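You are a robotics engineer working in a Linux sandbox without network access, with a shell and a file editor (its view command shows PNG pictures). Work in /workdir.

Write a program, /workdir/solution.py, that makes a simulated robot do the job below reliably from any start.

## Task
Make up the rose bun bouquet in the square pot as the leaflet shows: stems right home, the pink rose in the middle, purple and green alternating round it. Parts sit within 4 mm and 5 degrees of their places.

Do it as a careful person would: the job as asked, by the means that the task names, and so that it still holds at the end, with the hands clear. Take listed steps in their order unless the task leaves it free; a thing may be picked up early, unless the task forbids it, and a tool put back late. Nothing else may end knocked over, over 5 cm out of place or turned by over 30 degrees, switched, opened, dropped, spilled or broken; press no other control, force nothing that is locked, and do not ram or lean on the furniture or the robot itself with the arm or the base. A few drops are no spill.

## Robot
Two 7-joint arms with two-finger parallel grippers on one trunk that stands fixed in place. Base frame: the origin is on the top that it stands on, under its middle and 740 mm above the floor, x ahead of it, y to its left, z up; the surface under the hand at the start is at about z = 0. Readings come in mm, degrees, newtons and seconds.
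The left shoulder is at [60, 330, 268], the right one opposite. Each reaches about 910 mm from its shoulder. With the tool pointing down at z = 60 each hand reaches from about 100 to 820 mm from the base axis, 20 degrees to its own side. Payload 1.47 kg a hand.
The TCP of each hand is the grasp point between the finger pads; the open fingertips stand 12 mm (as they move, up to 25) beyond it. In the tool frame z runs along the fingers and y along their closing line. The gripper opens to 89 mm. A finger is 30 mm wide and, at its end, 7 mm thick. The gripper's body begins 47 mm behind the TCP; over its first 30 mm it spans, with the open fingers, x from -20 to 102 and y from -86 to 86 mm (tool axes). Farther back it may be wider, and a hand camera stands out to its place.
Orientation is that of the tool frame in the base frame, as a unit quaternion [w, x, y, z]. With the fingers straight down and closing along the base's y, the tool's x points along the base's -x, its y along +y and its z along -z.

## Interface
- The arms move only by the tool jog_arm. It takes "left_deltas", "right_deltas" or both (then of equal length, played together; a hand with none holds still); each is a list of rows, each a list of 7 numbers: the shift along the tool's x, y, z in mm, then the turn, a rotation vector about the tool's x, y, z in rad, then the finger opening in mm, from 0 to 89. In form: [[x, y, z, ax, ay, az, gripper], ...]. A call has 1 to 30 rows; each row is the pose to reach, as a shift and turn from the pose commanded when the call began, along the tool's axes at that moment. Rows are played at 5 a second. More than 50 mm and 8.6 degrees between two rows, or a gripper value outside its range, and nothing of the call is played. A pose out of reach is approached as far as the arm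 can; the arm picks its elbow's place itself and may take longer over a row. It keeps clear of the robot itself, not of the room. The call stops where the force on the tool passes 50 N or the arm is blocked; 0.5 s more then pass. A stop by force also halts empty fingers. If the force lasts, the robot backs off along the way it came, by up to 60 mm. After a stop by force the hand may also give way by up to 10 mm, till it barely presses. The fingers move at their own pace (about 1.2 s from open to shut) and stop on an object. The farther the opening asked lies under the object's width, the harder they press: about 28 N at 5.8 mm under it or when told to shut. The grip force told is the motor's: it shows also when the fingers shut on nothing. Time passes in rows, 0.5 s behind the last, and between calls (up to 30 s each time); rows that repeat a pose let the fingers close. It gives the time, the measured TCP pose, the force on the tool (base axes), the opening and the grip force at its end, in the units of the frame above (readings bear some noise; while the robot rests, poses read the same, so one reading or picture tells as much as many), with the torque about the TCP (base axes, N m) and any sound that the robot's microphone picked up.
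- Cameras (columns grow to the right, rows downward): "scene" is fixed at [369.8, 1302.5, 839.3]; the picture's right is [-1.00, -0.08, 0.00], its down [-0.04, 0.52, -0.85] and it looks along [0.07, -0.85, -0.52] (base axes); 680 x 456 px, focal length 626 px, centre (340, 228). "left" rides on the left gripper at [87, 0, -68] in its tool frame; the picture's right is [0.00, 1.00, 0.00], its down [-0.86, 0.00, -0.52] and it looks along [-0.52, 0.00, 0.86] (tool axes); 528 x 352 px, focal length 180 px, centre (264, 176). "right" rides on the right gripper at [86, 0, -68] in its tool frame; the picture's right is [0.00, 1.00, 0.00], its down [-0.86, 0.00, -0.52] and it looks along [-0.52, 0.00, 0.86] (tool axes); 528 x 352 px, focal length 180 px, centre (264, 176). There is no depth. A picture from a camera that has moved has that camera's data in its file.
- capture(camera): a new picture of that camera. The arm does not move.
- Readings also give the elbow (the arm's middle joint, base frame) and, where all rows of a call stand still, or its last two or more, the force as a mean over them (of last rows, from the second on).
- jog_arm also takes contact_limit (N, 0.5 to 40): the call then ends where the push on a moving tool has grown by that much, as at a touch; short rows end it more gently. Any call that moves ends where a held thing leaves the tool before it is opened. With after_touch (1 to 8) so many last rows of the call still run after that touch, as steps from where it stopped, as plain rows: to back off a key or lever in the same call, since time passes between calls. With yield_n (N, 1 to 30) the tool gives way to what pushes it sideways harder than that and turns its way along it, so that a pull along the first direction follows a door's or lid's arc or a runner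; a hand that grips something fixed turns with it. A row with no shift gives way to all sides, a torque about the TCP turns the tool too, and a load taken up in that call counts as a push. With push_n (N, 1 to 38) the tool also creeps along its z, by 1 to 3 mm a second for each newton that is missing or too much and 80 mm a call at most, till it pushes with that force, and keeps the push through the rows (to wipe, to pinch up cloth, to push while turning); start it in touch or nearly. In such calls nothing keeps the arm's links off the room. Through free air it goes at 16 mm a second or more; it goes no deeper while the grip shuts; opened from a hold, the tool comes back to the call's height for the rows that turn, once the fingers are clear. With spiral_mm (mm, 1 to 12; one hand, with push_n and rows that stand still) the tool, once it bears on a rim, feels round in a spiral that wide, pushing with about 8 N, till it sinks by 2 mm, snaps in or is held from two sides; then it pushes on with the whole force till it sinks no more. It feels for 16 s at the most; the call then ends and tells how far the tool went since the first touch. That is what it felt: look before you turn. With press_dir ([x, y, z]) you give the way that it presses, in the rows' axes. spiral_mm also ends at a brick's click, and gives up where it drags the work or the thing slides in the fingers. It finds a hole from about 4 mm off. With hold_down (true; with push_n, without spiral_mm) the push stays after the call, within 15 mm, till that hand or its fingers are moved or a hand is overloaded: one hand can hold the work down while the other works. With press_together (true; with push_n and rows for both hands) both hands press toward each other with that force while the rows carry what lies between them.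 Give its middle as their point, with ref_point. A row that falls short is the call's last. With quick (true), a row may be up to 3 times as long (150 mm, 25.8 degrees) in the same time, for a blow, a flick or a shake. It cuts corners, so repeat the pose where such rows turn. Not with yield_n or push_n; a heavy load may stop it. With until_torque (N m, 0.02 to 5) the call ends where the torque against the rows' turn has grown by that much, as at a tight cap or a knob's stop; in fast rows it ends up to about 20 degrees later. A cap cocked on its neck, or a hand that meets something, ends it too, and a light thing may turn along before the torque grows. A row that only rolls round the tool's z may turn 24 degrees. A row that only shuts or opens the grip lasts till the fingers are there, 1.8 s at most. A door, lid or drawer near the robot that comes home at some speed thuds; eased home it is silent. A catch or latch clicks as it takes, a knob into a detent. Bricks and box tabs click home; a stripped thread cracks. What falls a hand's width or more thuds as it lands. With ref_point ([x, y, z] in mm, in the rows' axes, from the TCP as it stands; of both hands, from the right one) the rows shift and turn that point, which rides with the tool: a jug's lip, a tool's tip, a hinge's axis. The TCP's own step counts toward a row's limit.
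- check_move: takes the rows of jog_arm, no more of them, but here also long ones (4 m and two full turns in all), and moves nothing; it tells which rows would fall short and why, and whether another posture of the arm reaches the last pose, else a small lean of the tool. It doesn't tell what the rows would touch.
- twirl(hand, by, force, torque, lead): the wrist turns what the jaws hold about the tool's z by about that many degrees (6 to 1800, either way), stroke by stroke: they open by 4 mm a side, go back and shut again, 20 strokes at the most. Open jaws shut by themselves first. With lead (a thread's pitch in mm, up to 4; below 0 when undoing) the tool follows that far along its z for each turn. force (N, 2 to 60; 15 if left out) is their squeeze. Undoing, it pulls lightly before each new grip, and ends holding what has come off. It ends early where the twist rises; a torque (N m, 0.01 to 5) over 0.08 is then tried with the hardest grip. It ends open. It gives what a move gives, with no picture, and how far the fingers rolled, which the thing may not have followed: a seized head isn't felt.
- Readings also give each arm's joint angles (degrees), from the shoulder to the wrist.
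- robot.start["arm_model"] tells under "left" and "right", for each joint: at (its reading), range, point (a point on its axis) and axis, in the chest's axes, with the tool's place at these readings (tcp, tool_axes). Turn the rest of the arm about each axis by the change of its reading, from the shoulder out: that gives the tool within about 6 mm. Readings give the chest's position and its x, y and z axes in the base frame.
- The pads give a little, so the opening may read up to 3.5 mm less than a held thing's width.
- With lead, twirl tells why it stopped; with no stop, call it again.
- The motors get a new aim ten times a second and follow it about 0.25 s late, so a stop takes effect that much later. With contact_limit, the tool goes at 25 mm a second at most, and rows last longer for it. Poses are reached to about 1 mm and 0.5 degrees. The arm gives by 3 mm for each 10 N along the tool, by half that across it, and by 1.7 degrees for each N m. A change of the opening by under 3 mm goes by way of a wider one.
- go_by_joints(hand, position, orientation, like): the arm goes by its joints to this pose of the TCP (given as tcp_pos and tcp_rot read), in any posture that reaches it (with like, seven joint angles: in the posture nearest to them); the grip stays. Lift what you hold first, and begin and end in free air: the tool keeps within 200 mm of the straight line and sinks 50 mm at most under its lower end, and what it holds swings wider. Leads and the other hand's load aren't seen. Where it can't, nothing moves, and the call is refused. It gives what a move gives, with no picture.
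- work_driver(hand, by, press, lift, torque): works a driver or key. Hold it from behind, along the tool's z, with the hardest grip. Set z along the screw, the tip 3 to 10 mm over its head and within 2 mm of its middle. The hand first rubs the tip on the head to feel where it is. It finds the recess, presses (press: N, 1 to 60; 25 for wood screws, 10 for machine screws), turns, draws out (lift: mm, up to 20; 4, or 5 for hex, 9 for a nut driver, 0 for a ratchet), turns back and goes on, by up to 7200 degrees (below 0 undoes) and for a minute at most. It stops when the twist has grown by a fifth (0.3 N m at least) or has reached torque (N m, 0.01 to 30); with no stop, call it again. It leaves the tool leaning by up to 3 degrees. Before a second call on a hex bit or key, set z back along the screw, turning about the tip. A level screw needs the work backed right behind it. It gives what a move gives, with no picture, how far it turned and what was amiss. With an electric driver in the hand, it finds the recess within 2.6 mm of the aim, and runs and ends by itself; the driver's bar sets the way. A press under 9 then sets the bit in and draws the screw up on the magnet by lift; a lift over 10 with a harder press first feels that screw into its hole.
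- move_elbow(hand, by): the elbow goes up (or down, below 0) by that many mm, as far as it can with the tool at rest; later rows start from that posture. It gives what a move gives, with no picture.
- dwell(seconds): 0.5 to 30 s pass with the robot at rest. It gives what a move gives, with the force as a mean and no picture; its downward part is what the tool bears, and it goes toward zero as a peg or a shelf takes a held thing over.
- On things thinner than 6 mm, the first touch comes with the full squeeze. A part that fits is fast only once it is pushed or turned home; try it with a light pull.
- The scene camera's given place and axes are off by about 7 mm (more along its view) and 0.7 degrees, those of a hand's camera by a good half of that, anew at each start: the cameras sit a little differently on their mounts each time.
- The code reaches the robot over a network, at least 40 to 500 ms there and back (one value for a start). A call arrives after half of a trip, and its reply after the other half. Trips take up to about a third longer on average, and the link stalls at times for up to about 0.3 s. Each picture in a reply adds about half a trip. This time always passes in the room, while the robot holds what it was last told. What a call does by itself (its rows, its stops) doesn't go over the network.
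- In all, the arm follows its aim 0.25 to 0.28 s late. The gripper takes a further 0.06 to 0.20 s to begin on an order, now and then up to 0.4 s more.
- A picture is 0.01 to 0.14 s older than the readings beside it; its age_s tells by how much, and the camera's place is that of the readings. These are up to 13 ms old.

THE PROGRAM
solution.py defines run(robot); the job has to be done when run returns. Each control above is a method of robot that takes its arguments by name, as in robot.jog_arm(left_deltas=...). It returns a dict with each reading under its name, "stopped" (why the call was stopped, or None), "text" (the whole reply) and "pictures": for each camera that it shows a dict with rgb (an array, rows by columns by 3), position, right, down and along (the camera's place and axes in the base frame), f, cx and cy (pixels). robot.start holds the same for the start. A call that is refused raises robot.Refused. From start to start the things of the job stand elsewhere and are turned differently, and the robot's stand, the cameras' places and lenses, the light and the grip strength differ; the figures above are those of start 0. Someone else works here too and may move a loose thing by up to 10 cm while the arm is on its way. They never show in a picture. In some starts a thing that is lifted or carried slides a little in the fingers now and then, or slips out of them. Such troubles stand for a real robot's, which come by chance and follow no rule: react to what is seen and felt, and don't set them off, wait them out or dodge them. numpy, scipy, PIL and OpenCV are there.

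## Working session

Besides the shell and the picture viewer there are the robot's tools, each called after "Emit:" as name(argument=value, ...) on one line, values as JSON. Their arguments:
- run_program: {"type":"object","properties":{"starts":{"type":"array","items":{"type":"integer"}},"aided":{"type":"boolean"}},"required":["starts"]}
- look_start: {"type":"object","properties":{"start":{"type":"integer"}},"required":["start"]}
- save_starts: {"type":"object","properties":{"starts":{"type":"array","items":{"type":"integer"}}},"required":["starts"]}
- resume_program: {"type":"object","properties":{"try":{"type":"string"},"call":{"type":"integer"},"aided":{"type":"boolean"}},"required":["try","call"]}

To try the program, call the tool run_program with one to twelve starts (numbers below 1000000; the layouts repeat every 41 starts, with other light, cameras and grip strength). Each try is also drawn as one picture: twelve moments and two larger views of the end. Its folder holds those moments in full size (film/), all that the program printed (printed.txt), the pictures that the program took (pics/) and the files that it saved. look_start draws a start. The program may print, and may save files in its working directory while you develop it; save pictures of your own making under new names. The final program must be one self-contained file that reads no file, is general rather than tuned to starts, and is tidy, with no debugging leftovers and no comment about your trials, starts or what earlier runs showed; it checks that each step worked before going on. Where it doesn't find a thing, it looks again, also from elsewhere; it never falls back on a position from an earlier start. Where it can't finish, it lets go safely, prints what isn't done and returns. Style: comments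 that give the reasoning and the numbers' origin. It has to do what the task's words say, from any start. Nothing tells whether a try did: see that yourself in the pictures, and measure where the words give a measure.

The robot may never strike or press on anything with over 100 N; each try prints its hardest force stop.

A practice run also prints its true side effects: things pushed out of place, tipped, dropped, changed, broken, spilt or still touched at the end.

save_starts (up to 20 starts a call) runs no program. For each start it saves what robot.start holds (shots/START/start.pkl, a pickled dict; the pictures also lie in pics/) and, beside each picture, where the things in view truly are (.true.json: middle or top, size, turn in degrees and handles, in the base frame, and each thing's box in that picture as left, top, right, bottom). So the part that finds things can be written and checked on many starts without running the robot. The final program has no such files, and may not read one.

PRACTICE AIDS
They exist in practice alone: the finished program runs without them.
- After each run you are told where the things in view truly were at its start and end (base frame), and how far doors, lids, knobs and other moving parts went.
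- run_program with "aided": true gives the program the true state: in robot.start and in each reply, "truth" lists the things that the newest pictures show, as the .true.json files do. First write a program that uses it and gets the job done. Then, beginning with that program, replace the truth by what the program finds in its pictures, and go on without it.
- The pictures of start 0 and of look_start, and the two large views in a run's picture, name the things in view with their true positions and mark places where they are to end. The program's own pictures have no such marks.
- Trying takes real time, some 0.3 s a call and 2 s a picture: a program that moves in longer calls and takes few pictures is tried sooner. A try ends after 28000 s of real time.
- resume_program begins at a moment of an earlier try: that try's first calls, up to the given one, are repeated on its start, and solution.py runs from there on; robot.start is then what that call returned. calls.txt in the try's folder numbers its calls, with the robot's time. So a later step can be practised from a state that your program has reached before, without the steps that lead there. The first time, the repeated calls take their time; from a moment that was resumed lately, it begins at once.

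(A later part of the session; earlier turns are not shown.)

```bash
cd /workdir; cat src/j_room.py src/k_plan.py
```

```text
# ------------------------------------------------------------------ looking

class Room:
    """What is known of the surroundings, and the looking that finds it out."""

    def __init__(self, robot):
        self.hands = [Hand(robot, name, self) for name in HANDS]
        self.hands[0].other, self.hands[1].other = self.hands[::-1]
        self.feet = np.array([hand.arm.foot for hand in self.hands])
        self.rng = np.random.default_rng(0)
        self.corners, self.walls, self.stock, self.views = None, [], None, []

    def solids(self, *but):
        # Till they are found, things may stand anywhere; the tallest, a plant, is 300 mm high.
        things = self.stock.solids(*but) if self.stock else [Blanket(300, self.feet)]
        return [TABLE] + MAST + self.walls + things

    def survey(self):
        """Find all things from high up; where one is missing, look from more places."""
        first = self.stock is None
        for hand in self.hands:
            self.rise(hand)
        self.views = self.first_look() if first else []
        for more in (10 if first else 14, 8, 8):
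            self.stock = None
            self.look_round(more)
            if first:
                calibrate(self.views)
                self.corners, self.walls = find_table(self.views, self.feet)
            self.stock = Stock(self.views, self.corners)
            if not self.stock.missing():
                return

    def rise(self, hand):
        """Bring the empty hand up over everything, straight up as far as that way is free."""
        T = shifted(hand.T, np.outer(np.arange(0, max(400 - hand.T[2, 3], 1), 15), UP))
        q, free = hand.arm.track(T, np.tile(hand.q, (len(T), 1)))
        if self.stock:
            gap = np.minimum(*hand.clearances(q, hand.balls(), hand.obstacles()))
            free &= gap > min(gap[0] - 2, 10)
        steps = np.cumprod(free).sum()
        if steps > 1:
            hand.line(T[steps - 1], 30)
        if self.stock and hand.T[2, 3] < 350:
            self.make_way(hand, [])
        hand.grip(OPEN)

    def first_look(self):
        """Turn each wrist round: that shows the table and the walls, with the arms still."""
        views = []
        for hand in self.hands:
            for roll in np.radians([135, 45, -45, -135]) * (1 if hand.q[6] > 0 else -1):
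                with suppress(Hitch):
                    hand.go(np.r_[hand.q[:6], roll])
                    views.append(hand.look())
        self.corners, self.walls = find_table(views, self.feet)
        return views

    def high_postures(self, hand, spots):
        """Poses and postures with the fingers pointing down, high over the spots."""
        n = len(spots)
        T = pose(spots + UP * self.rng.uniform(355, 420, (n, 1)),
                 frame(np.tile(-UP, (n, 1)), heading(self.rng.uniform(0, 2 * np.pi, n))))
        T = T[hand.arm.in_reach(T)]
        index, q = hand.arm.postures(T, 1)
        return T[index], q

    def look_round(self, more):
        """Add views from high up, each where it shows most of what has been seen least."""
        cells = plan_grid(self.corners.min(0), self.corners.max(0), 50).reshape(-1, 3)
        cells = cells[on_table(self.corners, cells, 10) & (dist(cells[:, None], self.feet).min(1) < 900)]

        def worth(view, points):
            return view.sees(points) * np.minimum(1, (520 / dist(points, view.eye)) ** 4)

        stations = {}
        for hand in self.hands:
            view = hand.blank_view()
            T, q = self.high_postures(hand, self.rng.choice(cells, 300))
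            stations[hand] = q, np.array([worth(view, carry(view.tool @ back, cells)) for back in inverse(T)])
        for _ in range(more):
            cover = sum((worth(view, cells) for view in self.views), np.zeros(len(cells)))
            # Each camera needs seven views or so to be calibrated.
            gain = {hand: shows @ np.exp(-cover / 1.5) / (1 + hand.cost(q) / 3)
                    * (1 + (sum(view.camera is hand.camera for view in self.views) < 7))
                    for hand, (q, shows) in stations.items()}
            for hand in sorted(self.hands, key=lambda hand: -gain[hand].max()):
                k = hand.go_to_best(stations[hand][0], -gain[hand])
                if k is not None:
                    self.views.append(hand.look())
                    stations[hand][1][k] = 0
                    break

    def make_way(self, hand, places):
        """Take this arm up, and out of the way that the other needs to work at the places."""
        shoulder = hand.other.arm.foot + 450 * UP
        lanes = [np.linspace(place + 350 * UP, end, 8) for place in places for end in (place, shoulder)]
        lanes = [Balls(np.c_[lane, np.zeros(len(lane))]) for lane in lanes]

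        def crowding(q):
            balls = np.array([hand.shape(posture) for posture in q])
            return (330 - clearance(balls[:, 8:], lanes, 330)) / 30

        n = 150
        spots = hand.arm.foot + heading(self.rng.uniform(0, 2 * np.pi, n)) * self.rng.uniform(300, 480, (n, 1))
        q = self.high_postures(hand, spots)[1]
        cost = crowding(q) + hand.cost(q)
        if hand.T[2, 3] < 350 or crowding([hand.q])[0] > 1.5:
            hand.go_to_best(q, cost)

    def view_of(self, hand, part, earlier=()):
        """A close picture in which the part is in plain sight, from another side than the earlier ones."""
        n, marks, view = 500, carry(part.T, part.marks), hand.blank_view()
        aim = marks.mean(0)
        R = frame(-UP + self.rng.normal(0, 0.4, (n, 3)) * (1, 1, 0), heading(self.rng.uniform(0, 2 * np.pi, n)))
        # The part is to appear in the middle of the picture's upper half, which the fingers leave free.
        ray = np.c_[self.rng.uniform(-0.6, 0.6, n), self.rng.uniform(-0.55, 0, n), np.ones(n)]
        far = self.rng.uniform(170, 330, n)
        T = pose(aim - (R @ carry(CAMERA, unit(ray) * far[:, None])[..., None])[..., 0], R)
        keep = hand.arm.in_reach(T) & (clearance(carry_balls(T, hand.balls()), hand.obstacles()) > 27)
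        index, q = hand.arm.postures(T[keep], 1)
        T, far = T[keep][index], far[keep][index]
        eyes = carry(T, CAMERA[:3, 3])
        rays = marks[:, None] + unit(eyes[:, None] - marks)[:, :, None] * np.geomspace(8, 160, 8)[:, None]
        rays = np.concatenate([rays, 0 * rays[..., :1]], 3).reshape(-1, 8, 4)
        seen = (clearance(rays, self.solids(part, hand.part), 1) > 0).reshape(-1, len(marks))
        seen &= view.sees(carry(view.tool @ inverse(T), marks))
        cost = 8 * (1 - seen.mean(1)) + far / 80 + 0.5 * hand.cost(q) + 0.1 * np.abs(q - hand.q).sum(1)
        for other in earlier:
            cost += 4 * np.maximum(1 - angle_between(eyes - aim, other.eye - aim) / (55 * DEG), 0)
        if hand.go_to_best(q, cost) is None:
            raise Hitch(f"the {hand.name} hand cannot get a look at the {part.name}")
        return hand.look()

    def two_views(self, hand, part, earlier=()):
        """The earlier close pictures of a part, and two more."""
        views = list(earlier)
        for _ in range(2):
            views.append(self.view_of(hand, part, views))
        return views

    def seek(self, part, views):
        """Fit a part to close pictures. From afar its direction may have been misjudged, so others are tried."""
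        stock = self.stock
        standing = isinstance(part, (Pot, Holder)) and part.tilt < 2 * DEG
        result = stock.fit(part, views, SLIDING if standing else ANY_WAY)
        if isinstance(part, Stem) and part.seat is None and result.share < 0.75:
            guesses = [result.T] + stalk_guesses(views, carry(part.T, 106 * UP), STEM_LENGTH)
            return max((stock.fit(part, views, ANY_WAY, T=T) for T in guesses), key=lambda r: r.seen * r.share)
        if isinstance(part, Rose) and len(views) > 2:
            turned = np.vstack([[np.eye(4)], Rose.tumbles]) @ pose(-part.middle * UP)
            others = (stock.fit(part, views, ANY_WAY, reaches=(5, 3, 2), T=T)
                      for T in pose(part.moved_to(result.T).centre) @ turned)
            # Most roses stand, so a fallen one has to fit clearly better.
            return max([result, *others], key=lambda r: r.share + 0.06 * (r.T[2, 2] > 0.8))
        return result

    def measure(self, part, views):
        """Correct a part's pose from close pictures."""
        result = self.seek(part, views)
        if result.share < GOOD_SHARE + 0.1 * part.roughness:
            self.stock.keep_off(part)
            raise Trouble(f"the {part.name} is not where it was")
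        self.stock.put_at(part, result.T)

    def study(self, hand, part):
        """Measure a part's pose, and those of its loose neighbours, from close pictures."""
        views = self.two_views(hand, part)
        # A rose that stands upright in the open shows nine tenths of its outline.
        if isinstance(part, Rose) and (part.tilt > 35 * DEG or self.stock.fit(part, views, ANY_WAY).share < 0.87):
            with suppress(Hitch):
                views = self.two_views(hand, part, views)
        self.measure(part, views)
        for other in self.stock.parts:
            if other not in (part, hand.part) and other.seat is None and dist(other.centre, part.centre) < 130:
                result = self.stock.fit(other, views, SLIDING)
                if result.share > 0.6 and result.seen > 130:
                    self.stock.put_at(other, result.T)

    def has_moved(self, part, view):
        """Whether one picture shows that the part has left its place; None if it shows too little of it.

        The bouquet moves as one, so any of its smooth parts that is seen in place vouches for it.
        """
        witnesses = [part] if part.seat is None else [
            other for other in self.stock.parts if other.seat is not None and not other.roughness]
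        moved = None
        for witness in witnesses:
            result = self.stock.fit(witness, [view], SLIDING)
            if result.seen >= 40:
                # One picture alone may be 2.5 mm off.
                shift = dist(witness.moved_to(result.T).centre, witness.centre)
                moved = bool(result.share < GOOD_SHARE or shift > 4 + witness.roughness)
                if not moved:
                    break
        return moved

# ------------------------------------------------------------------ planning a transfer

APPROACH, LIFT, RETREAT = 70.0, 90.0, 60.0

# A straight way in and out again: the tool's pose at contact, the fingers' opening when they are
# off the part, the posture in which the way in begins, and the shift that leads out.
Stroke = namedtuple("Stroke", "cost hand grasp T opening q way_out")
NO_STROKE = Stroke(np.inf, *[None] * 6)


def cheapest(strokes):
    return min(strokes, key=lambda stroke: stroke.cost, default=NO_STROKE)


def best_stroke(hand, grasp, T, opening, legs, solids):
    """The best of the tool poses T, each with its straight legs (shift, balls, balls at its far end)."""
    gap = np.where(hand.arm.in_reach(T), FAR, 0)
    for shift, balls, far_balls in legs:
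        for share in (0, 0.12, 0.3, 0.5, 0.75, 1):
            live = gap > 2
            at = carry_balls(shifted(T, share * shift)[live], far_balls if share > 0.7 else balls)
            # The far end is where free moves begin, and those are less exact.
            gap[live] = np.minimum(gap[live], clearance(at, solids, 15) - 5 * share ** 2)
    index, q = hand.arm.postures(T[gap > 2])
    if not len(q):
        return NO_STROKE
    index = np.flatnonzero(gap > 2)[index]
    ends, worst = [], 0
    for shift, balls, _ in legs:
        at = q
        for share in (0, 0.5, 1):
            at, reached = hand.arm.track(shifted(T, share * shift)[index], at)
            link_gap = hand.link_clearance(at, balls, solids)
            cost = hand.cost(at) + 30 / np.maximum(link_gap, 1)
            worst = np.maximum(worst, np.where(reached & (link_gap > 8), cost, np.inf))
        ends.append(at)
    # Gaps beyond 8 mm are well over what the pictures and the arm can be off by.
    cost = worst + 12 / np.minimum(gap[index], 8)
    k = cost.argmin()
    if cost[k] == np.inf:
        return NO_STROKE
    return Stroke(cost[k], hand, grasp, T[index[k]], opening, ends[0][k],
                  np.broadcast_to(legs[1][0], (len(T), 3))[index[k]])


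def plan_pick(hand, part, grasp, solids):
    """Come in along the fingers, shut them, and lift: straight up, or from under something, back as well."""
    T = part.T @ part.symmetry @ grasp.T
    back = -T[:, :3, 2]
    held = hand_balls(grasp.width)
    loaded = np.vstack([held, carry_balls(inverse(grasp.T), part.balls)])
    if part.tilt < 35 * DEG:  # it may stand in a hole or a cup
        ways = [(18, part.T[:3, 2], 0), (9, part.T[:3, 2], 1.5)] + [(9, back, 2)] * isinstance(part, Rose)
    else:
        ways = [(18, UP, 0), (9, UP, 1.5), (9, back, 2)]
    for play, way_out, cost in ways:
        wide = hand_balls(grasp.width + play)
        stroke = best_stroke(hand, grasp, T, grasp.width + play,
                             [(APPROACH * back, wide, wide), (LIFT * way_out, held, loaded)], solids)
        if stroke.hand:
            cost += 2 * sum(dist(place, part.centre) < 30 for place in hand.mishaps)
            return stroke._replace(cost=stroke.cost + cost + grasp.cost)
    return NO_STROKE


def plan_put(hand, part, grasp, goal, way_in, solids):
    """Bring the part to the goal from way_in beside it, open a little, and draw back along the fingers."""
    T = goal @ part.symmetry @ grasp.T
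    held, wide = hand_balls(grasp.width), hand_balls(grasp.width + 9)
    loaded = np.vstack([held, carry_balls(inverse(grasp.T), part.balls)])
    legs = [(way_in, held, loaded), (-RETREAT * T[:, :3, 2], wide, wide)]
    return best_stroke(hand, grasp, T, grasp.width + 9, legs, solids)


# A place in the bouquet: the part that takes the new one up, and the new one's pose in its frame.
Place = namedtuple("Place", "base offset")
# What to do with a part: pick it so, then fit it to the place or (rest not None) lay it down so.
Plan = namedtuple("Plan", "cost part pick place rest")
NO_PLAN = Plan(np.inf, *[None] * 4)


def plan_fit(hand, part, grasp, place, solids):
    goal = place.base.T @ place.offset @ pose(part.spare * UP)
    return plan_put(hand, part, grasp, goal, part.entry * goal[:3, 2], solids)


def resting_poses(room, part):
    """Poses in which the part could be laid down in the open."""
    spots = room.stock.free_spots(part, 40 if isinstance(part, Rose) else 85)
    spots = spots[np.abs(dist(spots[:, None], room.feet).min(1) - 420) < 220]
    for k in range(200 * bool(len(spots))):
        spot = spots[int(len(spots) * room.rng.uniform() ** 3)]
        yield pose(spot, turn(UP * room.rng.uniform(0, 2 * np.pi))) @ part.rests[k // 50 % len(part.rests)]


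def plan_relay(room, part, picks, fits, solids):
    """Lay the part down so that it can be picked again for one of the fits (strokes), by either hand."""
    plans = []
    for rest in resting_poses(room, part):
        second = min((fit.cost + plan_pick(fit.hand, part.moved_to(rest), fit.grasp, solids(fit.hand, part)).cost
                      for fit in fits), default=0)
        for pick in picks * bool(second < np.inf):
            put = plan_put(pick.hand, part, pick.grasp, rest, LIFT * UP, solids(pick.hand, part))
            if put.cost < np.inf:
                plans.append(Plan(pick.cost + put.cost + second, part, pick, None, rest))
                break
        if len(plans) >= 6:
            break
    return min(plans, key=lambda plan: plan.cost, default=NO_PLAN)


def plan_transfer(room, parts, places, hands, solids):
    """The next thing to do toward getting one of the parts into one of the places.

    The hardest place goes first, while there is a choice of parts for it.
    """
    fits = [[plan_fit(hand, parts[0], grasp, place, solids(hand, *parts)) for hand in room.hands
             for grasp in parts[0].grasps if grasp.exact] for place in places]
    place, fits = max(zip(places, fits), key=lambda pair: np.nan_to_num(cheapest(pair[1]).cost, posinf=0))
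    fits = sorted((fit for fit in fits if fit.cost < np.inf), key=lambda fit: fit.cost + fit.grasp.cost)
    direct = [Plan(pick.cost + fit.cost, part, pick, place, None)
              for part in parts if not isinstance(part, Rose) or room.stock.stands_flat(part)
              for fit in fits if fit.hand in hands
              for pick in [plan_pick(fit.hand, part, fit.grasp, solids(fit.hand, part))] if pick.hand]
    best = min(direct, key=lambda plan: plan.cost, default=NO_PLAN)
    # A transfer without any difficulty costs about 5.
    if best.cost < 12 or not fits:
        return best
    picks = {part: sorted((plan_pick(hand, part, grasp, solids(hand, part)) for hand in hands
                           for grasp in part.grasps), key=lambda pick: pick.cost) for part in parts}
    for part in sorted(parts, key=lambda part: picks[part][0].cost):
        relay = plan_relay(room, part, [pick for pick in picks[part][:5] if pick.cost < np.inf],
                           fits[:3], solids) if picks[part][0].cost < np.inf else NO_PLAN
        if relay.cost < best.cost + 3:
            return relay._replace(place=place)
    return best
```

```bash
cd /workdir; cat src/m_job.py
```

```text
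# ------------------------------------------------------------------ the job

# The task allows 4 mm; the pictures measure to about 1 mm.
TOLERANCE = 3.0
MOST_SETBACKS, MOST_TRANSFERS = 25, 60


class Job:
    def __init__(self, robot):
        self.room = Room(robot)

    @property
    def stock(self):
        return self.room.stock

    def next_step(self):
        """The leaflet's first step that is not done: the name of the part wanted, and its places."""
        stock = self.stock
        if not stock.begun:
            return "holder", [Place(pot, IN_POT) for pot in stock.named("pot")]
        stems = [stock.taken(seat) for seat in STEM_SEATS]
        if not all(stems):
            return "stem", [Place(stock.holder, seat) for seat, stem in zip(STEM_SEATS, stems) if not stem]
        roses = [stock.taken(seat @ IN_CUP) for seat in STEM_SEATS]
        for colour in ("green", "purple"):
            # Colours alternate: the next cup must not have this one, nor the opposite cup the other.
            places = [Place(stems[k], IN_CUP) for k in range(4) if not roses[k] and all(
                (rose.colour == colour) == ((k - i) % 2 == 0) for i, rose in enumerate(roses) if rose)]
            if places:
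                return colour + " rose", places
        return None if stock.taken(ON_TOP) else ("pink rose", [Place(stock.holder, ON_TOP)])

    def transfer(self, name, places):
        """Fit one such part, or lay one out so that it can be fitted next."""
        room = self.room
        parts = [part for part in self.stock.named(name) if part.seat is None]
        if not parts or not places:
            raise Trouble(f"the {name if places else 'pot'} is not to be found")
        # One that sits badly in its place is put right before anything else.
        for part, place in product(parts, places):
            if dist(part.centre, carry(place.base.T @ place.offset, part.middle * UP)) < 35:
                parts, places = [part], [place]
                break
        # For the first choice the other arm counts as out of the way, but for its shoulder.
        plan = plan_transfer(room, parts, places, room.hands,
                             lambda hand, *but: room.solids(*but) + hand.other.shoulder())
        if not plan.part:
            raise Trouble(f"there is no way to get a {name} into its place")
        hand, part, base = plan.pick.hand, plan.part, plan.place.base
        room.make_way(hand.other, [part.centre, base.centre] + ([] if plan.rest is None else [plan.rest[:3, 3]]))
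        hand.mishaps.append(part.centre)  # till it has the part
        hand.grip(OPEN)
        if isinstance(base, Pot):
            room.study(hand, base)
        room.study(hand, part)
        plan = plan_transfer(room, [part], [plan.place], [hand], lambda h, *but: (
            h.obstacles(*but) if h is hand else room.solids(*but) + hand.shoulder()))
        if not plan.part:
            raise Hitch(f"seen from close by, the {hand.name} hand cannot take the {name}")
        self.pick(part, plan.pick)
        hand.mishaps.pop()
        if plan.rest is None:
            self.fit(hand, plan.place)
        else:
            self.lay_down(hand, plan.rest)

    def pick(self, part, stroke):
        hand = stroke.hand
        hand.grip(stroke.opening)
        hand.go(stroke.q)
        entry = hand.T
        try:
            # Someone may move it up to the last moment, so it is looked at before and after the way in.
            if self.room.has_moved(part, hand.look()):
                raise Hitch(f"the {part.name} has shifted")
            hand.reach(stroke.T, 5, contact_limit=8)
            if self.room.has_moved(part, hand.look()):
                raise Hitch(f"the {part.name} has shifted")
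            hand.grip(stroke.grasp.width - part.squeeze)
            if not hand.grips(stroke.grasp):
                raise Trouble(f"the fingers shut to {hand.width:.0f} mm, which is not the {part.name}")
        except Trouble:
            hand.shunned.append(stroke.q)
            hand.grip(stroke.opening)
            hand.line(entry)
            raise
        # The fingers have centred it between them.
        T = inverse(part.T) @ hand.T
        off = carry(inverse(T), stroke.grasp.T[2, 3] * UP)[1]
        hand.part, hand.grasp = part, stroke.grasp._replace(T=T @ pose([0, off, 0]))
        hand.bias = np.eye(4)
        if part.roughness:
            # The turn of its petals makes it seem up to 5 mm off; that is noted before it can slide.
            view = hand.look()
            hand.bias = hand.grasp.T @ inverse(view.tool) @ self.fit_load(hand, view)[1].T
        hand.reach(shifted(hand.T, stroke.way_out), 12)
        self.watch_load(hand)

    def fit_load(self, hand, view):
        """The pose in which the held part should appear in the hand's own picture, and the fit to that picture."""
        T = view.tool @ inverse(hand.grasp.T) @ hand.bias
        # Nothing comes between the camera and what the fingers hold.
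        bare = View(view.picture, view.camera)
        return T, self.stock.fit(hand.part, [bare], IN_FINGERS, view.tool[:3, :3], T=T, held=True)

    def watch_load(self, hand, least=0.0):
        """Take a picture, and see in it how the part lies in the fingers now. Returns the view.

        A shift by less than least (mm) is put down to the picture.
        """
        part, view = hand.part, hand.look()
        expected, result = self.fit_load(hand, view)
        if not hand.grips(hand.grasp) or result.share < GOOD_SHARE:
            raise Trouble(f"the {part.name} has slipped")
        if dist(part.moved_to(result.T).centre, part.moved_to(expected).centre) > max(least, 1.6 * part.roughness):
            part.T = result.T @ inverse(hand.bias)
            hand.grasp = hand.grasp._replace(T=inverse(part.T) @ view.tool)
        return view

    def stroke_to(self, hand, place):
        stroke = plan_fit(hand, hand.part, hand.grasp, place, hand.obstacles())
        if not stroke.hand:
            raise Hitch(f"as it is held, the {hand.part.name} cannot be fitted")
        return stroke

    def fit(self, hand, place):
        """Put the held part into its place, right home."""
        room, stock, part = self.room, self.stock, hand.part
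        root = stock.holder if stock.begun else place.base
        # Stop high over the place first, to see that the pot still stands there.
        q = self.stroke_to(hand, place).q
        heights = np.array([120, 80, 40])
        q, reached = hand.arm.track(shifted(hand.arm.forward(q), np.outer(heights, UP)), np.tile(q, (3, 1)))
        hand.go_to_best(q[reached], -heights[reached])
        in_doubt = room.has_moved(root, self.watch_load(hand)) is not False
        for _ in range(3):
            if in_doubt:
                room.study(hand, root)
            if self.insert(hand, place, root):
                break
            in_doubt = True
        else:
            raise Trouble(f"the {part.name} does not go into its place")
        self.let_go(hand)
        part.checked = False
        if isinstance(part, Holder):
            part.T = root.T @ place.offset
            stock.seat(part, np.eye(4))
            stock.seat(root, inverse(IN_POT))
        else:
            stock.seat(part, place.base.seat @ place.offset)

    def insert(self, hand, place, root):
        """One go at the place. Tells whether the part is home; if not, it has been drawn back."""
        part, stroke = hand.part, self.stroke_to(hand, place)
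        hand.go(stroke.q)
        # The part's turn about its own axis stays as planned while the rest is corrected.
        seat = stroke.T @ inverse(stroke.grasp.T) @ pose(-part.spare * UP)
        # How far the part is from the camera is known least well, so a miss is most likely this way.
        across = unit(np.cross(stroke.T[:3, 1], seat[:3, 2]))

        def over(height, aside=0.0):
            return shifted(seat @ pose(height * UP) @ hand.grasp.T, aside * across)

        def short():
            if not hand.grips(hand.grasp):
                raise Trouble(f"the {part.name} has slipped")
            return carry(inverse(seat), part.T[:3, 3])[2]

        home = False
        try:
            if hand.line(over(part.depth + 12), 5, contact_limit=6):
                return False
            if self.room.has_moved(root, self.watch_load(hand, 2.5)):
                return False
            for aside in (0, 3, -3):
                hand.reach(over(part.depth + 6, aside))
                if not hand.line(over(-8, aside), 3, contact_limit=4):
                    return False
                if short() < max(part.depth - 8, part.spare + 1):
                    break
                hand.reach(over(part.depth + 6, aside))
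            else:
                return False
            if isinstance(part, Stem) or short() > part.spare + 2:
                hand.press(-seat[:3, 2], part.push)
            home = -6 < short() < part.spare + 5
            return home
        finally:
            if not home:
                hand.line(over(part.entry), 12)

    def let_go(self, hand):
        opening, hand.part = hand.width + 9, None
        hand.grip(opening)
        hand.line(hand.T @ pose(-RETREAT * UP), 12)

    def lay_down(self, hand, rest=None):
        """Lay the held part down in that pose, or else wherever there is room."""
        part = hand.part

        def strokes(rests):
            found = (plan_put(hand, part, hand.grasp, rest, LIFT * UP, hand.obstacles()) for rest in rests)
            return (stroke for stroke in found if stroke.hand)

        stroke = cheapest(strokes([] if rest is None else [rest]))
        if not stroke.hand:
            self.room.make_way(hand.other, [part.centre])
            stroke = cheapest(islice(strokes(resting_poses(self.room, part)), 6))
        if not stroke.hand:
            raise Hitch(f"there is no room to lay the {part.name} down")
        hand.go(stroke.q)
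        with suppress(Trouble):
            self.watch_load(hand)
        goal = stroke.T @ inverse(stroke.grasp.T) @ hand.grasp.T
        hand.line(shifted(goal, -6 * UP), 4, contact_limit=4)
        if not hand.grips(hand.grasp):
            raise Trouble(f"the {part.name} has slipped")
        self.let_go(hand)
        self.stock.put_at(part, stroke.T @ inverse(stroke.grasp.T))

    def inspect(self):
        """See from close by that each fitted part sits in its place; one that does not counts as loose."""
        room, stock = self.room, self.stock
        # A stem that bears a rose is judged by the rose, and the pot by the holder.
        fitted = [part for part in stock.parts if part.seat is not None and not isinstance(part, Pot)
                  and not (isinstance(part, Stem) and stock.taken(part.seat @ IN_CUP))]

        def misplaced(part, result):
            # A rose that is down in its cup is held to its place by the wall, with 2.5 mm of play,
            # and its petals make it seem up to 2.5 mm further off.
            off = carry(inverse(part.T), part.moved_to(result.T).centre) - part.middle * UP
            return (result.share < GOOD_SHARE or abs(off[2]) > TOLERANCE + part.roughness
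                    or np.hypot(*off[:2]) > TOLERANCE + 2 * part.roughness or result.T[:3, 2] @ part.T[:3, 2] < 0.99)

        for _ in range(len(fitted)):
            part = next((part for part in fitted if not part.checked), None)
            if not part:
                return
            hand = min(room.hands, key=lambda hand: dist(hand.T[:3, 3], part.centre))
            room.make_way(hand.other, [part.centre])
            # What looks amiss from two sides is looked at from two more before it is believed.
            views = []
            for _ in range(2):
                views = room.two_views(hand, part, views)
                room.measure(stock.holder, views)
                result = stock.fit(part, views, ANY_WAY)
                if not misplaced(part, result):
                    break
            else:
                result = room.seek(part, views)
                if result.share < GOOD_SHARE:
                    raise Trouble(f"the {part.name} is not in its place")
                stock.unseat(part, result.T)
                raise Hitch(f"the {part.name} does not sit right")
            part.checked = True
            # Whatever else looks disturbed in these pictures gets a look of its own.
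            for other in fitted:
                if other is not part:
                    result = stock.fit(other, views, ANY_WAY)
                    if result.seen > 100:
                        other.checked = not misplaced(other, result)

    def free_hands(self):
        """Lay down what is still held; what has slipped out has to be found again."""
        for hand in self.room.hands:
            if hand.part:
                hand.grip(hand.opening)
                if hand.grips(hand.grasp):
                    self.lay_down(hand)
                else:
                    self.stock.parts.remove(hand.part)
                    hand.part = None
                    raise Trouble(f"the {hand.name} hand has lost its load")

    def work(self):
        """Do the leaflet's steps till all are done, or the setbacks are too many."""
        stale, setbacks, in_a_row = True, 0, 0
        for _ in range(MOST_TRANSFERS):
            try:
                self.free_hands()
                if stale:
                    self.room.survey()
                    stale = False
                self.inspect()
                step = self.next_step()
                if not step:
                    return True
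                self.transfer(*step)
                in_a_row = 0
            except (Trouble, ValueError, IndexError) as trouble:
                # The last two come from pictures that show nothing to compute with.
                print(f"Setback: {trouble}.")
                setbacks, in_a_row = setbacks + 1, in_a_row + 1
                stale |= not isinstance(trouble, Hitch) or in_a_row % 3 == 0
                if setbacks == MOST_SETBACKS:
                    break
        return False

    def leave(self):
        """Let go of everything and take the hands up."""
        for hand in self.room.hands:
            with suppress(Trouble):
                if hand.part and hand.grips(hand.grasp):
                    with suppress(Trouble):
                        self.lay_down(hand)
                if hand.part:
                    # There is no better place than right under the hand.
                    hand.line(shifted(hand.T, -hand.T[2, 3] * UP), contact_limit=4)
                    self.let_go(hand)
                self.room.rise(hand)

    def open_points(self):
        """The parts that have not been seen to sit in their places."""
        parts = self.stock.parts if self.stock else []
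        left = {name: count - sum(part.name == name and part.seat is not None for part in parts)
                for name, count in KIT.items() if name != "pot"}
        return [f"{count} x {name}" for name, count in left.items() if count] or ["the last inspection"]


def run(robot):
    job = Job(robot)
    done = job.work()
    job.leave()
    print("The bouquet is made up." if done else "Not done: " + ", ".join(job.open_points()) + ".")
```

```bash
cd /workdir; cat src/e_view.py
```

```text
# ------------------------------------------------------------------ pictures

def ramp(x, zero, one):
    return np.clip((x - zero) / (one - zero), 0, 1)


# Colours are told by a = ln(red / green) and b = ln(blue / green), which shading leaves alone.
# With the wood balanced to WOOD, white lies at (0.04, -0.11), the stems' green at (-0.57, -0.62),
# the green roses at (-0.15, -1.5), pink at (0.56, 0.02) and purple at (0.32, 0.42).
WOOD = np.array([0.27, -0.50])
LIKENESS = {
    "wood": lambda a, b, g: ramp(a - b, 0.38, 0.52) * ramp(a, 0.04, 0.12) * ramp(b, -0.14, -0.24)
    * ramp(g, 25, 40),
    "stem": lambda a, b, g: ramp(a, -0.05, -0.25) * ramp(b - 1.1 * a, -0.85, -0.55),
    "green": lambda a, b, g: ramp(b - 1.1 * a, -0.55, -0.9) * ramp(a, 0.12, 0.0),
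    "pink": lambda a, b, g: ramp(a, 0.25, 0.42) * ramp(b, -0.3, -0.15) * ramp(a - b, 0.15, 0.32),
    "purple": lambda a, b, g: ramp(b, 0.05, 0.22) * ramp(a - b, 0.32, 0.15) * ramp(a, 0.03, 0.13),
    "white": lambda a, b, g: ramp(a - b, 0.55, 0.35) * ramp(a, -0.2, -0.08) * ramp(g, 45, 75),
    # A wall's fine detail stays under 0.006 of its brightness; the patterned floor has over 0.018.
    "plain": lambda a, b, g: ramp(roughness(g), 0.014, 0.008),
    "dot": lambda a, b, g: ramp(g / cv2.medianBlur(g.astype(np.uint8), 9).clip(1), 0.9, 0.6)}


class Camera:
    """What is learnt about one camera: its colour cast and how it really sits on its mount."""

    def __init__(self, picture, tcp=None):
        a, b, g = chroma(picture["rgb"], (0, 0))
        wood = (a - b > 0.45) & (a > 0.05) & (g > 40) & (g < 200)
        self.cast = np.median([a[wood], b[wood]], axis=1) - WOOD if wood.sum() > 2000 else (0, 0)
        self.mount = np.eye(4)
        # A hand camera's told place is off by a steady few mm against the reading of the TCP.
        self.offset = np.zeros(3)
        if tcp is not None:
            self.offset = tcp - View(picture, self).tool[:3, 3]


def chroma(rgb, cast):
    r, g, b = cv2.split(cv2.GaussianBlur(rgb.astype(np.float32), (0, 0), 0.6) + 4)
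    return np.log(r / g) - float(cast[0]), np.log(b / g) - float(cast[1]), g


def roughness(g):
    detail = np.abs(np.log(g / cv2.GaussianBlur(g, (0, 0), 2.5)))
    return cv2.medianBlur(np.minimum(1000 * detail, 255).astype(np.uint8), 21) / np.float32(1000)


def sample(image, uv, how=cv2.INTER_LINEAR):
    """The image's values at pixel places uv (..., 2); zero outside it."""
    flat = np.clip(uv.reshape(-1, 2), -1e4, 1e4)
    rows = np.zeros((len(flat) // 256 + 1, 256, 2), np.float32)
    rows.reshape(-1, 2)[:len(flat)] = flat
    values = cv2.remap(image, rows, None, how)
    return values.reshape((-1,) + image.shape[2:])[:len(flat)].reshape(uv.shape[:-1] + image.shape[2:])


def hand_outline(width):
    """Convex pieces of the gripper that its own camera sees, in the tool frame."""
    def block(x, y, z):
        return np.array(np.meshgrid(x, y, z)).reshape(3, -1).T

    tip, inner = finger_tip(width), width / 2
    side = [block((-16, 16), (inner, inner + 7), (tip - 42, tip)),
            block((-10, 10), (inner, inner + 14), (tip - 42, tip - 11)),
            np.vstack([block((-16, 16), (inner + 2, inner + 19), (tip - 38,)),
                       block((-16, 16), (0.6 * inner - 8, inner + 55), (-55,))])]
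    return side + [p * [1, -1, 1] for p in side] + [block((-24, 36), (-55, 55), (-75, -46))]


class View:
    """One picture with its camera.

    width: the opening of the hand that carries it; body: balls of the robot that may be in the way.
    """

    def __init__(self, picture, camera, width=None, body=()):
        axes = np.column_stack([picture["right"], picture["down"], picture["along"]])
        self.told = pose(picture["position"] + camera.offset, Rotation.from_matrix(axes).as_matrix())
        self.tool = self.told @ inverse(CAMERA)
        self.picture, self.rgb = picture, picture["rgb"]
        self.camera, self.width, self.body = camera, width, body
        # Pixel centres lie on whole numbers, half a pixel off the given centre's count.
        self.f, self.centre = picture["f"], np.array([picture["cx"], picture["cy"]]) - 0.5
        self.maps, self.drawn_for = {}, None

    @property
    def T(self):
        return self.told @ self.camera.mount

    @property
    def eye(self):
        return self.T[:3, 3]

    def local(self, points):
        T = self.T
        return (points - T[:3, 3]) @ T[:3, :3]

    def project(self, points):
        p = self.local(points)
        return p[..., :2] / np.maximum(p[..., 2:], 1e-3) * self.f + self.centre

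    def on_level(self, uv, z=0.0):
        """Where the rays through the pixels uv meet the level plane at height z."""
        T = self.T
        rays = np.c_[(uv - self.centre) / self.f, np.ones(len(uv))] @ T[:3, :3].T
        return T[:3, 3] + rays * (z - T[2, 3]) / np.minimum(rays[:, 2:], -1e-3)

    def like(self, colour):
        """0 to 1 for each pixel: how much it looks like that colour."""
        if colour not in self.maps:
            self.maps[colour] = np.uint8(255 * LIKENESS[colour](*chroma(self.rgb, self.camera.cast)))
        return self.maps[colour] / np.float32(255)

    def sight(self):
        """For each pixel, how far one sees before the robot is in the way; 0 on the own gripper."""
        if self.drawn_for is not self.camera.mount:
            far = np.full(self.rgb.shape[:2], 5000, np.float32)
            for ball in sorted(self.body, key=lambda ball: -dist(ball[:3], self.eye)):
                rim = carry(pose(ball[:3], frame(ball[:3] - self.eye)), ring(1.05 * ball[3], 0, 12))
                if self.local(rim)[:, 2].max() > 20:
                    fill(far, self.project(rim), dist(ball[:3], self.eye))
            if self.width is not None:
                for piece in hand_outline(self.width):
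                    fill(far, self.project(carry(self.tool, piece)), 0)
            self.far = cv2.erode(far, np.ones((5, 5), np.uint8), borderValue=0)
            self.drawn_for = self.camera.mount
        return self.far

    def sees(self, points):
        """Which points are in the picture and not behind the robot."""
        return sample(self.sight(), self.project(points), cv2.INTER_NEAREST) > dist(points, self.eye)


def fill(image, uv, value):
    hull = cv2.convexHull(np.clip(uv * 8, -2e5, 2e5).astype(np.int32))
    cv2.fillConvexPoly(image, hull, value, shift=3)


def table_matches(views, cell=1.5):
    """Pixel pairs (view, uv, view, uv) that show the same spot of the table's grain.

    The pictures are laid flat on the table first, so that their patches look alike.
    """
    eyes = np.array([v.eye for v in views])
    low = eyes[:, :2].min(0) - 400
    size = tuple(((eyes[:, :2].max(0) + 400 - low) / cell).astype(int).tolist())

    def on_top(uv):
        return np.c_[low + cell * uv, np.zeros(len(uv))]

    flat = []
    for v in views:
        foot, radius = (v.eye[:2] - low) / cell, 1.37 * v.eye[2] / cell  # out to 54 degrees from the plumb line
        spots = foot + ring(50, 0, 4)[:, :2] + 100 * v.T[:2, 2]
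        warp = cv2.getPerspectiveTransform(np.float32(v.project(on_top(spots))), np.float32(spots))
        grey = cv2.warpPerspective(np.log(v.rgb[..., 1] + np.float32(8)), warp, size, flags=cv2.INTER_CUBIC)
        grain = cv2.GaussianBlur(grey, (0, 0), 1) - cv2.GaussianBlur(grey, (0, 0), 5)
        wood = np.uint8((v.like("wood") > 0.3) & (v.sight() > 4000))
        wood = cv2.warpPerspective(wood, warp, size, flags=cv2.INTER_NEAREST)
        wood &= cv2.circle(0 * wood, foot.astype(int).tolist(), int(radius), 1, -1)
        flat.append((np.uint8(np.clip(128 + 500 * grain, 0, 255)), cv2.erode(wood, np.ones((25, 25), np.uint8))))
    pairs = []
    for i, (image, wood) in enumerate(flat):
        for j, (other, other_wood) in enumerate(flat[:i]):
            if not (wood & other_wood).any():
                continue
            a = cv2.goodFeaturesToTrack(image, 120, 0.05, 12, mask=wood & other_wood, blockSize=15)
            if a is None:
                continue
            b, found, unlike = cv2.calcOpticalFlowPyrLK(image, other, a, None, winSize=(25, 25),
                                                        maxLevel=2)
            good = (found[:, 0] == 1) & (unlike[:, 0] < 16)
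            if good.sum() >= 4:
                a, b = on_top(a[good, 0]), on_top(b[good, 0])
                pairs.append((views[i], views[i].project(a), views[j], views[j].project(b)))
    return pairs


def calibrate(views):
    """Find how the hand cameras sit on their mounts: the table's grain must agree in all views.

    Returns the number of spots that agree within 0.6 mm for each camera.
    """
    cameras = list(dict.fromkeys(v.camera for v in views))
    x = np.concatenate([np.r_[c.mount[:3, 3], 300 * turn_of(c.mount[:3, :3])] for c in cameras])

    def misfit(x):
        for camera, m in zip(cameras, x.reshape(-1, 6)):
            camera.mount = pose(m[:3], turn(m[3:] / 300))
        # The last terms hold weakly to the told place, which is good to some 4 mm.
        return np.concatenate([(v.on_level(a) - w.on_level(b))[:, :2].ravel()
                               for v, a, w, b in pairs] + [x / 20])

    for scale in (2.0, 0.4):
        pairs = table_matches(views)
        x = least_squares(misfit, x, loss="cauchy", f_scale=scale, max_nfev=25).x
        misfit(x)
    return {c: sum((dist(v.on_level(a), w.on_level(b)) < 0.6).sum()
                   for v, a, w, b in pairs if c in (v.camera, w.camera)) for c in cameras}


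# ------------------------------------------------------------------ fitting a shape to pictures

def outline(view, pieces, alike, blockers):
    """Points on the outline of a union of convex pieces: places, pixels and outward normals.

    Left out are points against other pieces of the same colour (alike), and those behind the
    robot or behind one of the solids (blockers).
    """
    painted = np.zeros(view.rgb.shape[:2], np.uint8)
    found = [(np.zeros((0, 3)), np.zeros((0, 2)), np.zeros((0, 2)))]
    for i, piece in enumerate(pieces + alike):
        if view.local(piece)[:, 2].min() < 15:
            continue
        uv = view.project(piece)
        fill(painted, uv, 1)
        if i >= len(pieces) or np.ptp(uv, axis=0).max() > 1500:
            continue
        order = cv2.convexHull(uv.astype(np.float32), returnPoints=False)[:, 0]
        following = np.roll(order, -1)
        sides = uv[following] - uv[order]
        lengths = np.linalg.norm(sides, axis=1)
        at = np.arange(1.0, lengths.sum(), 2.0)
        k = np.searchsorted(np.cumsum(lengths), at)
        back = ((np.cumsum(lengths)[k] - at) / lengths[k])[:, None]
        places = back * piece[order[k]] + (1 - back) * piece[following[k]]
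        found.append((places, view.project(places), unit(sides[k, ::-1] * [1, -1])))
    places, uv, normals = (np.concatenate(column) for column in zip(*found))
    keep = view.sees(places)
    for out in (2, 3.5):
        keep &= sample(painted, uv + out * normals, cv2.INTER_NEAREST) == 0
    places, uv, normals = places[keep], uv[keep], normals[keep]
    steps = np.geomspace(2, 130, 14)[:, None]
    rays = places[:, None] + steps * unit(view.eye - places)[:, None]
    keep = clearance(np.dstack([rays, np.zeros(rays.shape[:2])]), blockers, 1) > 0
    return places[keep], uv[keep], normals[keep]


def find_edges(view, colour, uv, normals, reach):
    """How far out along each normal (pixels) the colour ends, and whether it clearly does."""
    steps = np.arange(-reach - 4, reach + 4.01, 0.5)
    lines = uv[:, None] + steps[:, None] * normals[:, None]
    like = sample(view.like(colour), lines)
    drop = ndimage.correlate1d(like, [1, 1, 1, 0, 0, 0, -1, -1, -1], axis=1, mode="nearest") / 3
    best = 8 + (drop - 0.25 * np.abs(steps) / (reach + 1))[:, 8:-8].argmax(1)
    rows = np.arange(len(uv))[:, None]
    clear = (drop[rows[:, 0], best] > 0.35) & (sample(view.sight(), lines)[rows[:, 0], best + 2] > 0)
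    # Likeness is not linear in a blurred edge; the steepest change of the raw colour is.
    # Brightness counts less than hue there, since the wood's grain is mostly brightness.
    rgb = sample(view.rgb.astype(np.float32), lines)
    rgb -= 0.6 * rgb.mean(2, keepdims=True)
    change = rgb[rows[:, 0], best + 4] - rgb[rows[:, 0], best - 2]
    slope = np.gradient((rgb * change[:, None]).sum(2), axis=1)
    peak = best - 2 + slope[rows, best[:, None] + np.arange(-2, 4)].argmax(1)
    window = peak[:, None] + np.arange(-2, 3)
    weight = np.maximum(slope[rows, window] - 0.4 * slope[rows, peak[:, None]], 1e-9)
    return (weight * steps[window]).sum(1) / weight.sum(1), clear


# A fitted pose, how many points of the outline are in sight, and the share of them that lie on an edge.
Fit = namedtuple("Fit", "T seen share")


def fit(views, part, slack, axes, reaches, alike=(), blockers=()):
    """Move the part till its outline lies on its colour's edges in all the views.

    slack: how far its middle may be expected to shift (mm) and turn, along the given axes.
    reaches: how many pixels to search for the edges, round by round.
    """
    prior = T = pose(part.centre, axes)
    within = inverse(T) @ part.T
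    stiffness = np.diag(1 / np.square(slack))
    for reach in reaches:
        rows, gaps, strays, total = [], [], [], 0
        pieces = [carry(T @ within, piece) for piece in part.shape]
        for view in views:
            places, uv, normals = outline(view, pieces, list(alike), blockers)
            total += len(uv)
            if not len(uv):
                continue
            stray = part.roughness * view.f / dist(view.eye, T[:3, 3])  # in pixels
            gap, clear = find_edges(view, part.colour, uv, normals, reach + round(stray))
            p, n = view.local(places[clear]), normals[clear]
            pull = np.c_[n, -(n * p[:, :2]).sum(1) / p[:, 2]] * view.f / p[:, 2:]
            pull = pull @ view.T[:3, :3].T @ T[:3, :3]
            rows.append(np.c_[pull, np.cross(carry(inverse(T), places[clear]), pull)])
            gaps.append(gap[clear])
            strays.append(np.full(clear.sum(), stray))
        if sum(map(len, gaps)) < 8:
            return Fit(part.T, total, 0.0)
        J, gap, stray = map(np.concatenate, (rows, gaps, strays))
        off = inverse(T) @ prior
        off = np.r_[off[:3, 3], turn_of(off[:3, :3])]
        step = np.zeros(6)
        for scale in np.geomspace(reach, max(reach / 4, 0.5), 5):
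            # Neighbouring points err alike, so it takes several to count as one reading.
            weight = 1 / (1 + ((gap - J @ step) / (scale + 3 * stray)) ** 2) ** 2 / (2 + 4 * stray ** 2)
            step = np.linalg.solve(J.T * weight @ J + stiffness,
                                   J.T @ (weight * gap) + stiffness @ off)
        T = T @ pose(step[:3], turn(step[3:]))
    return Fit(T @ within, total, (np.abs(gap - J @ step) < 1.2 + stray).sum() / total)
```

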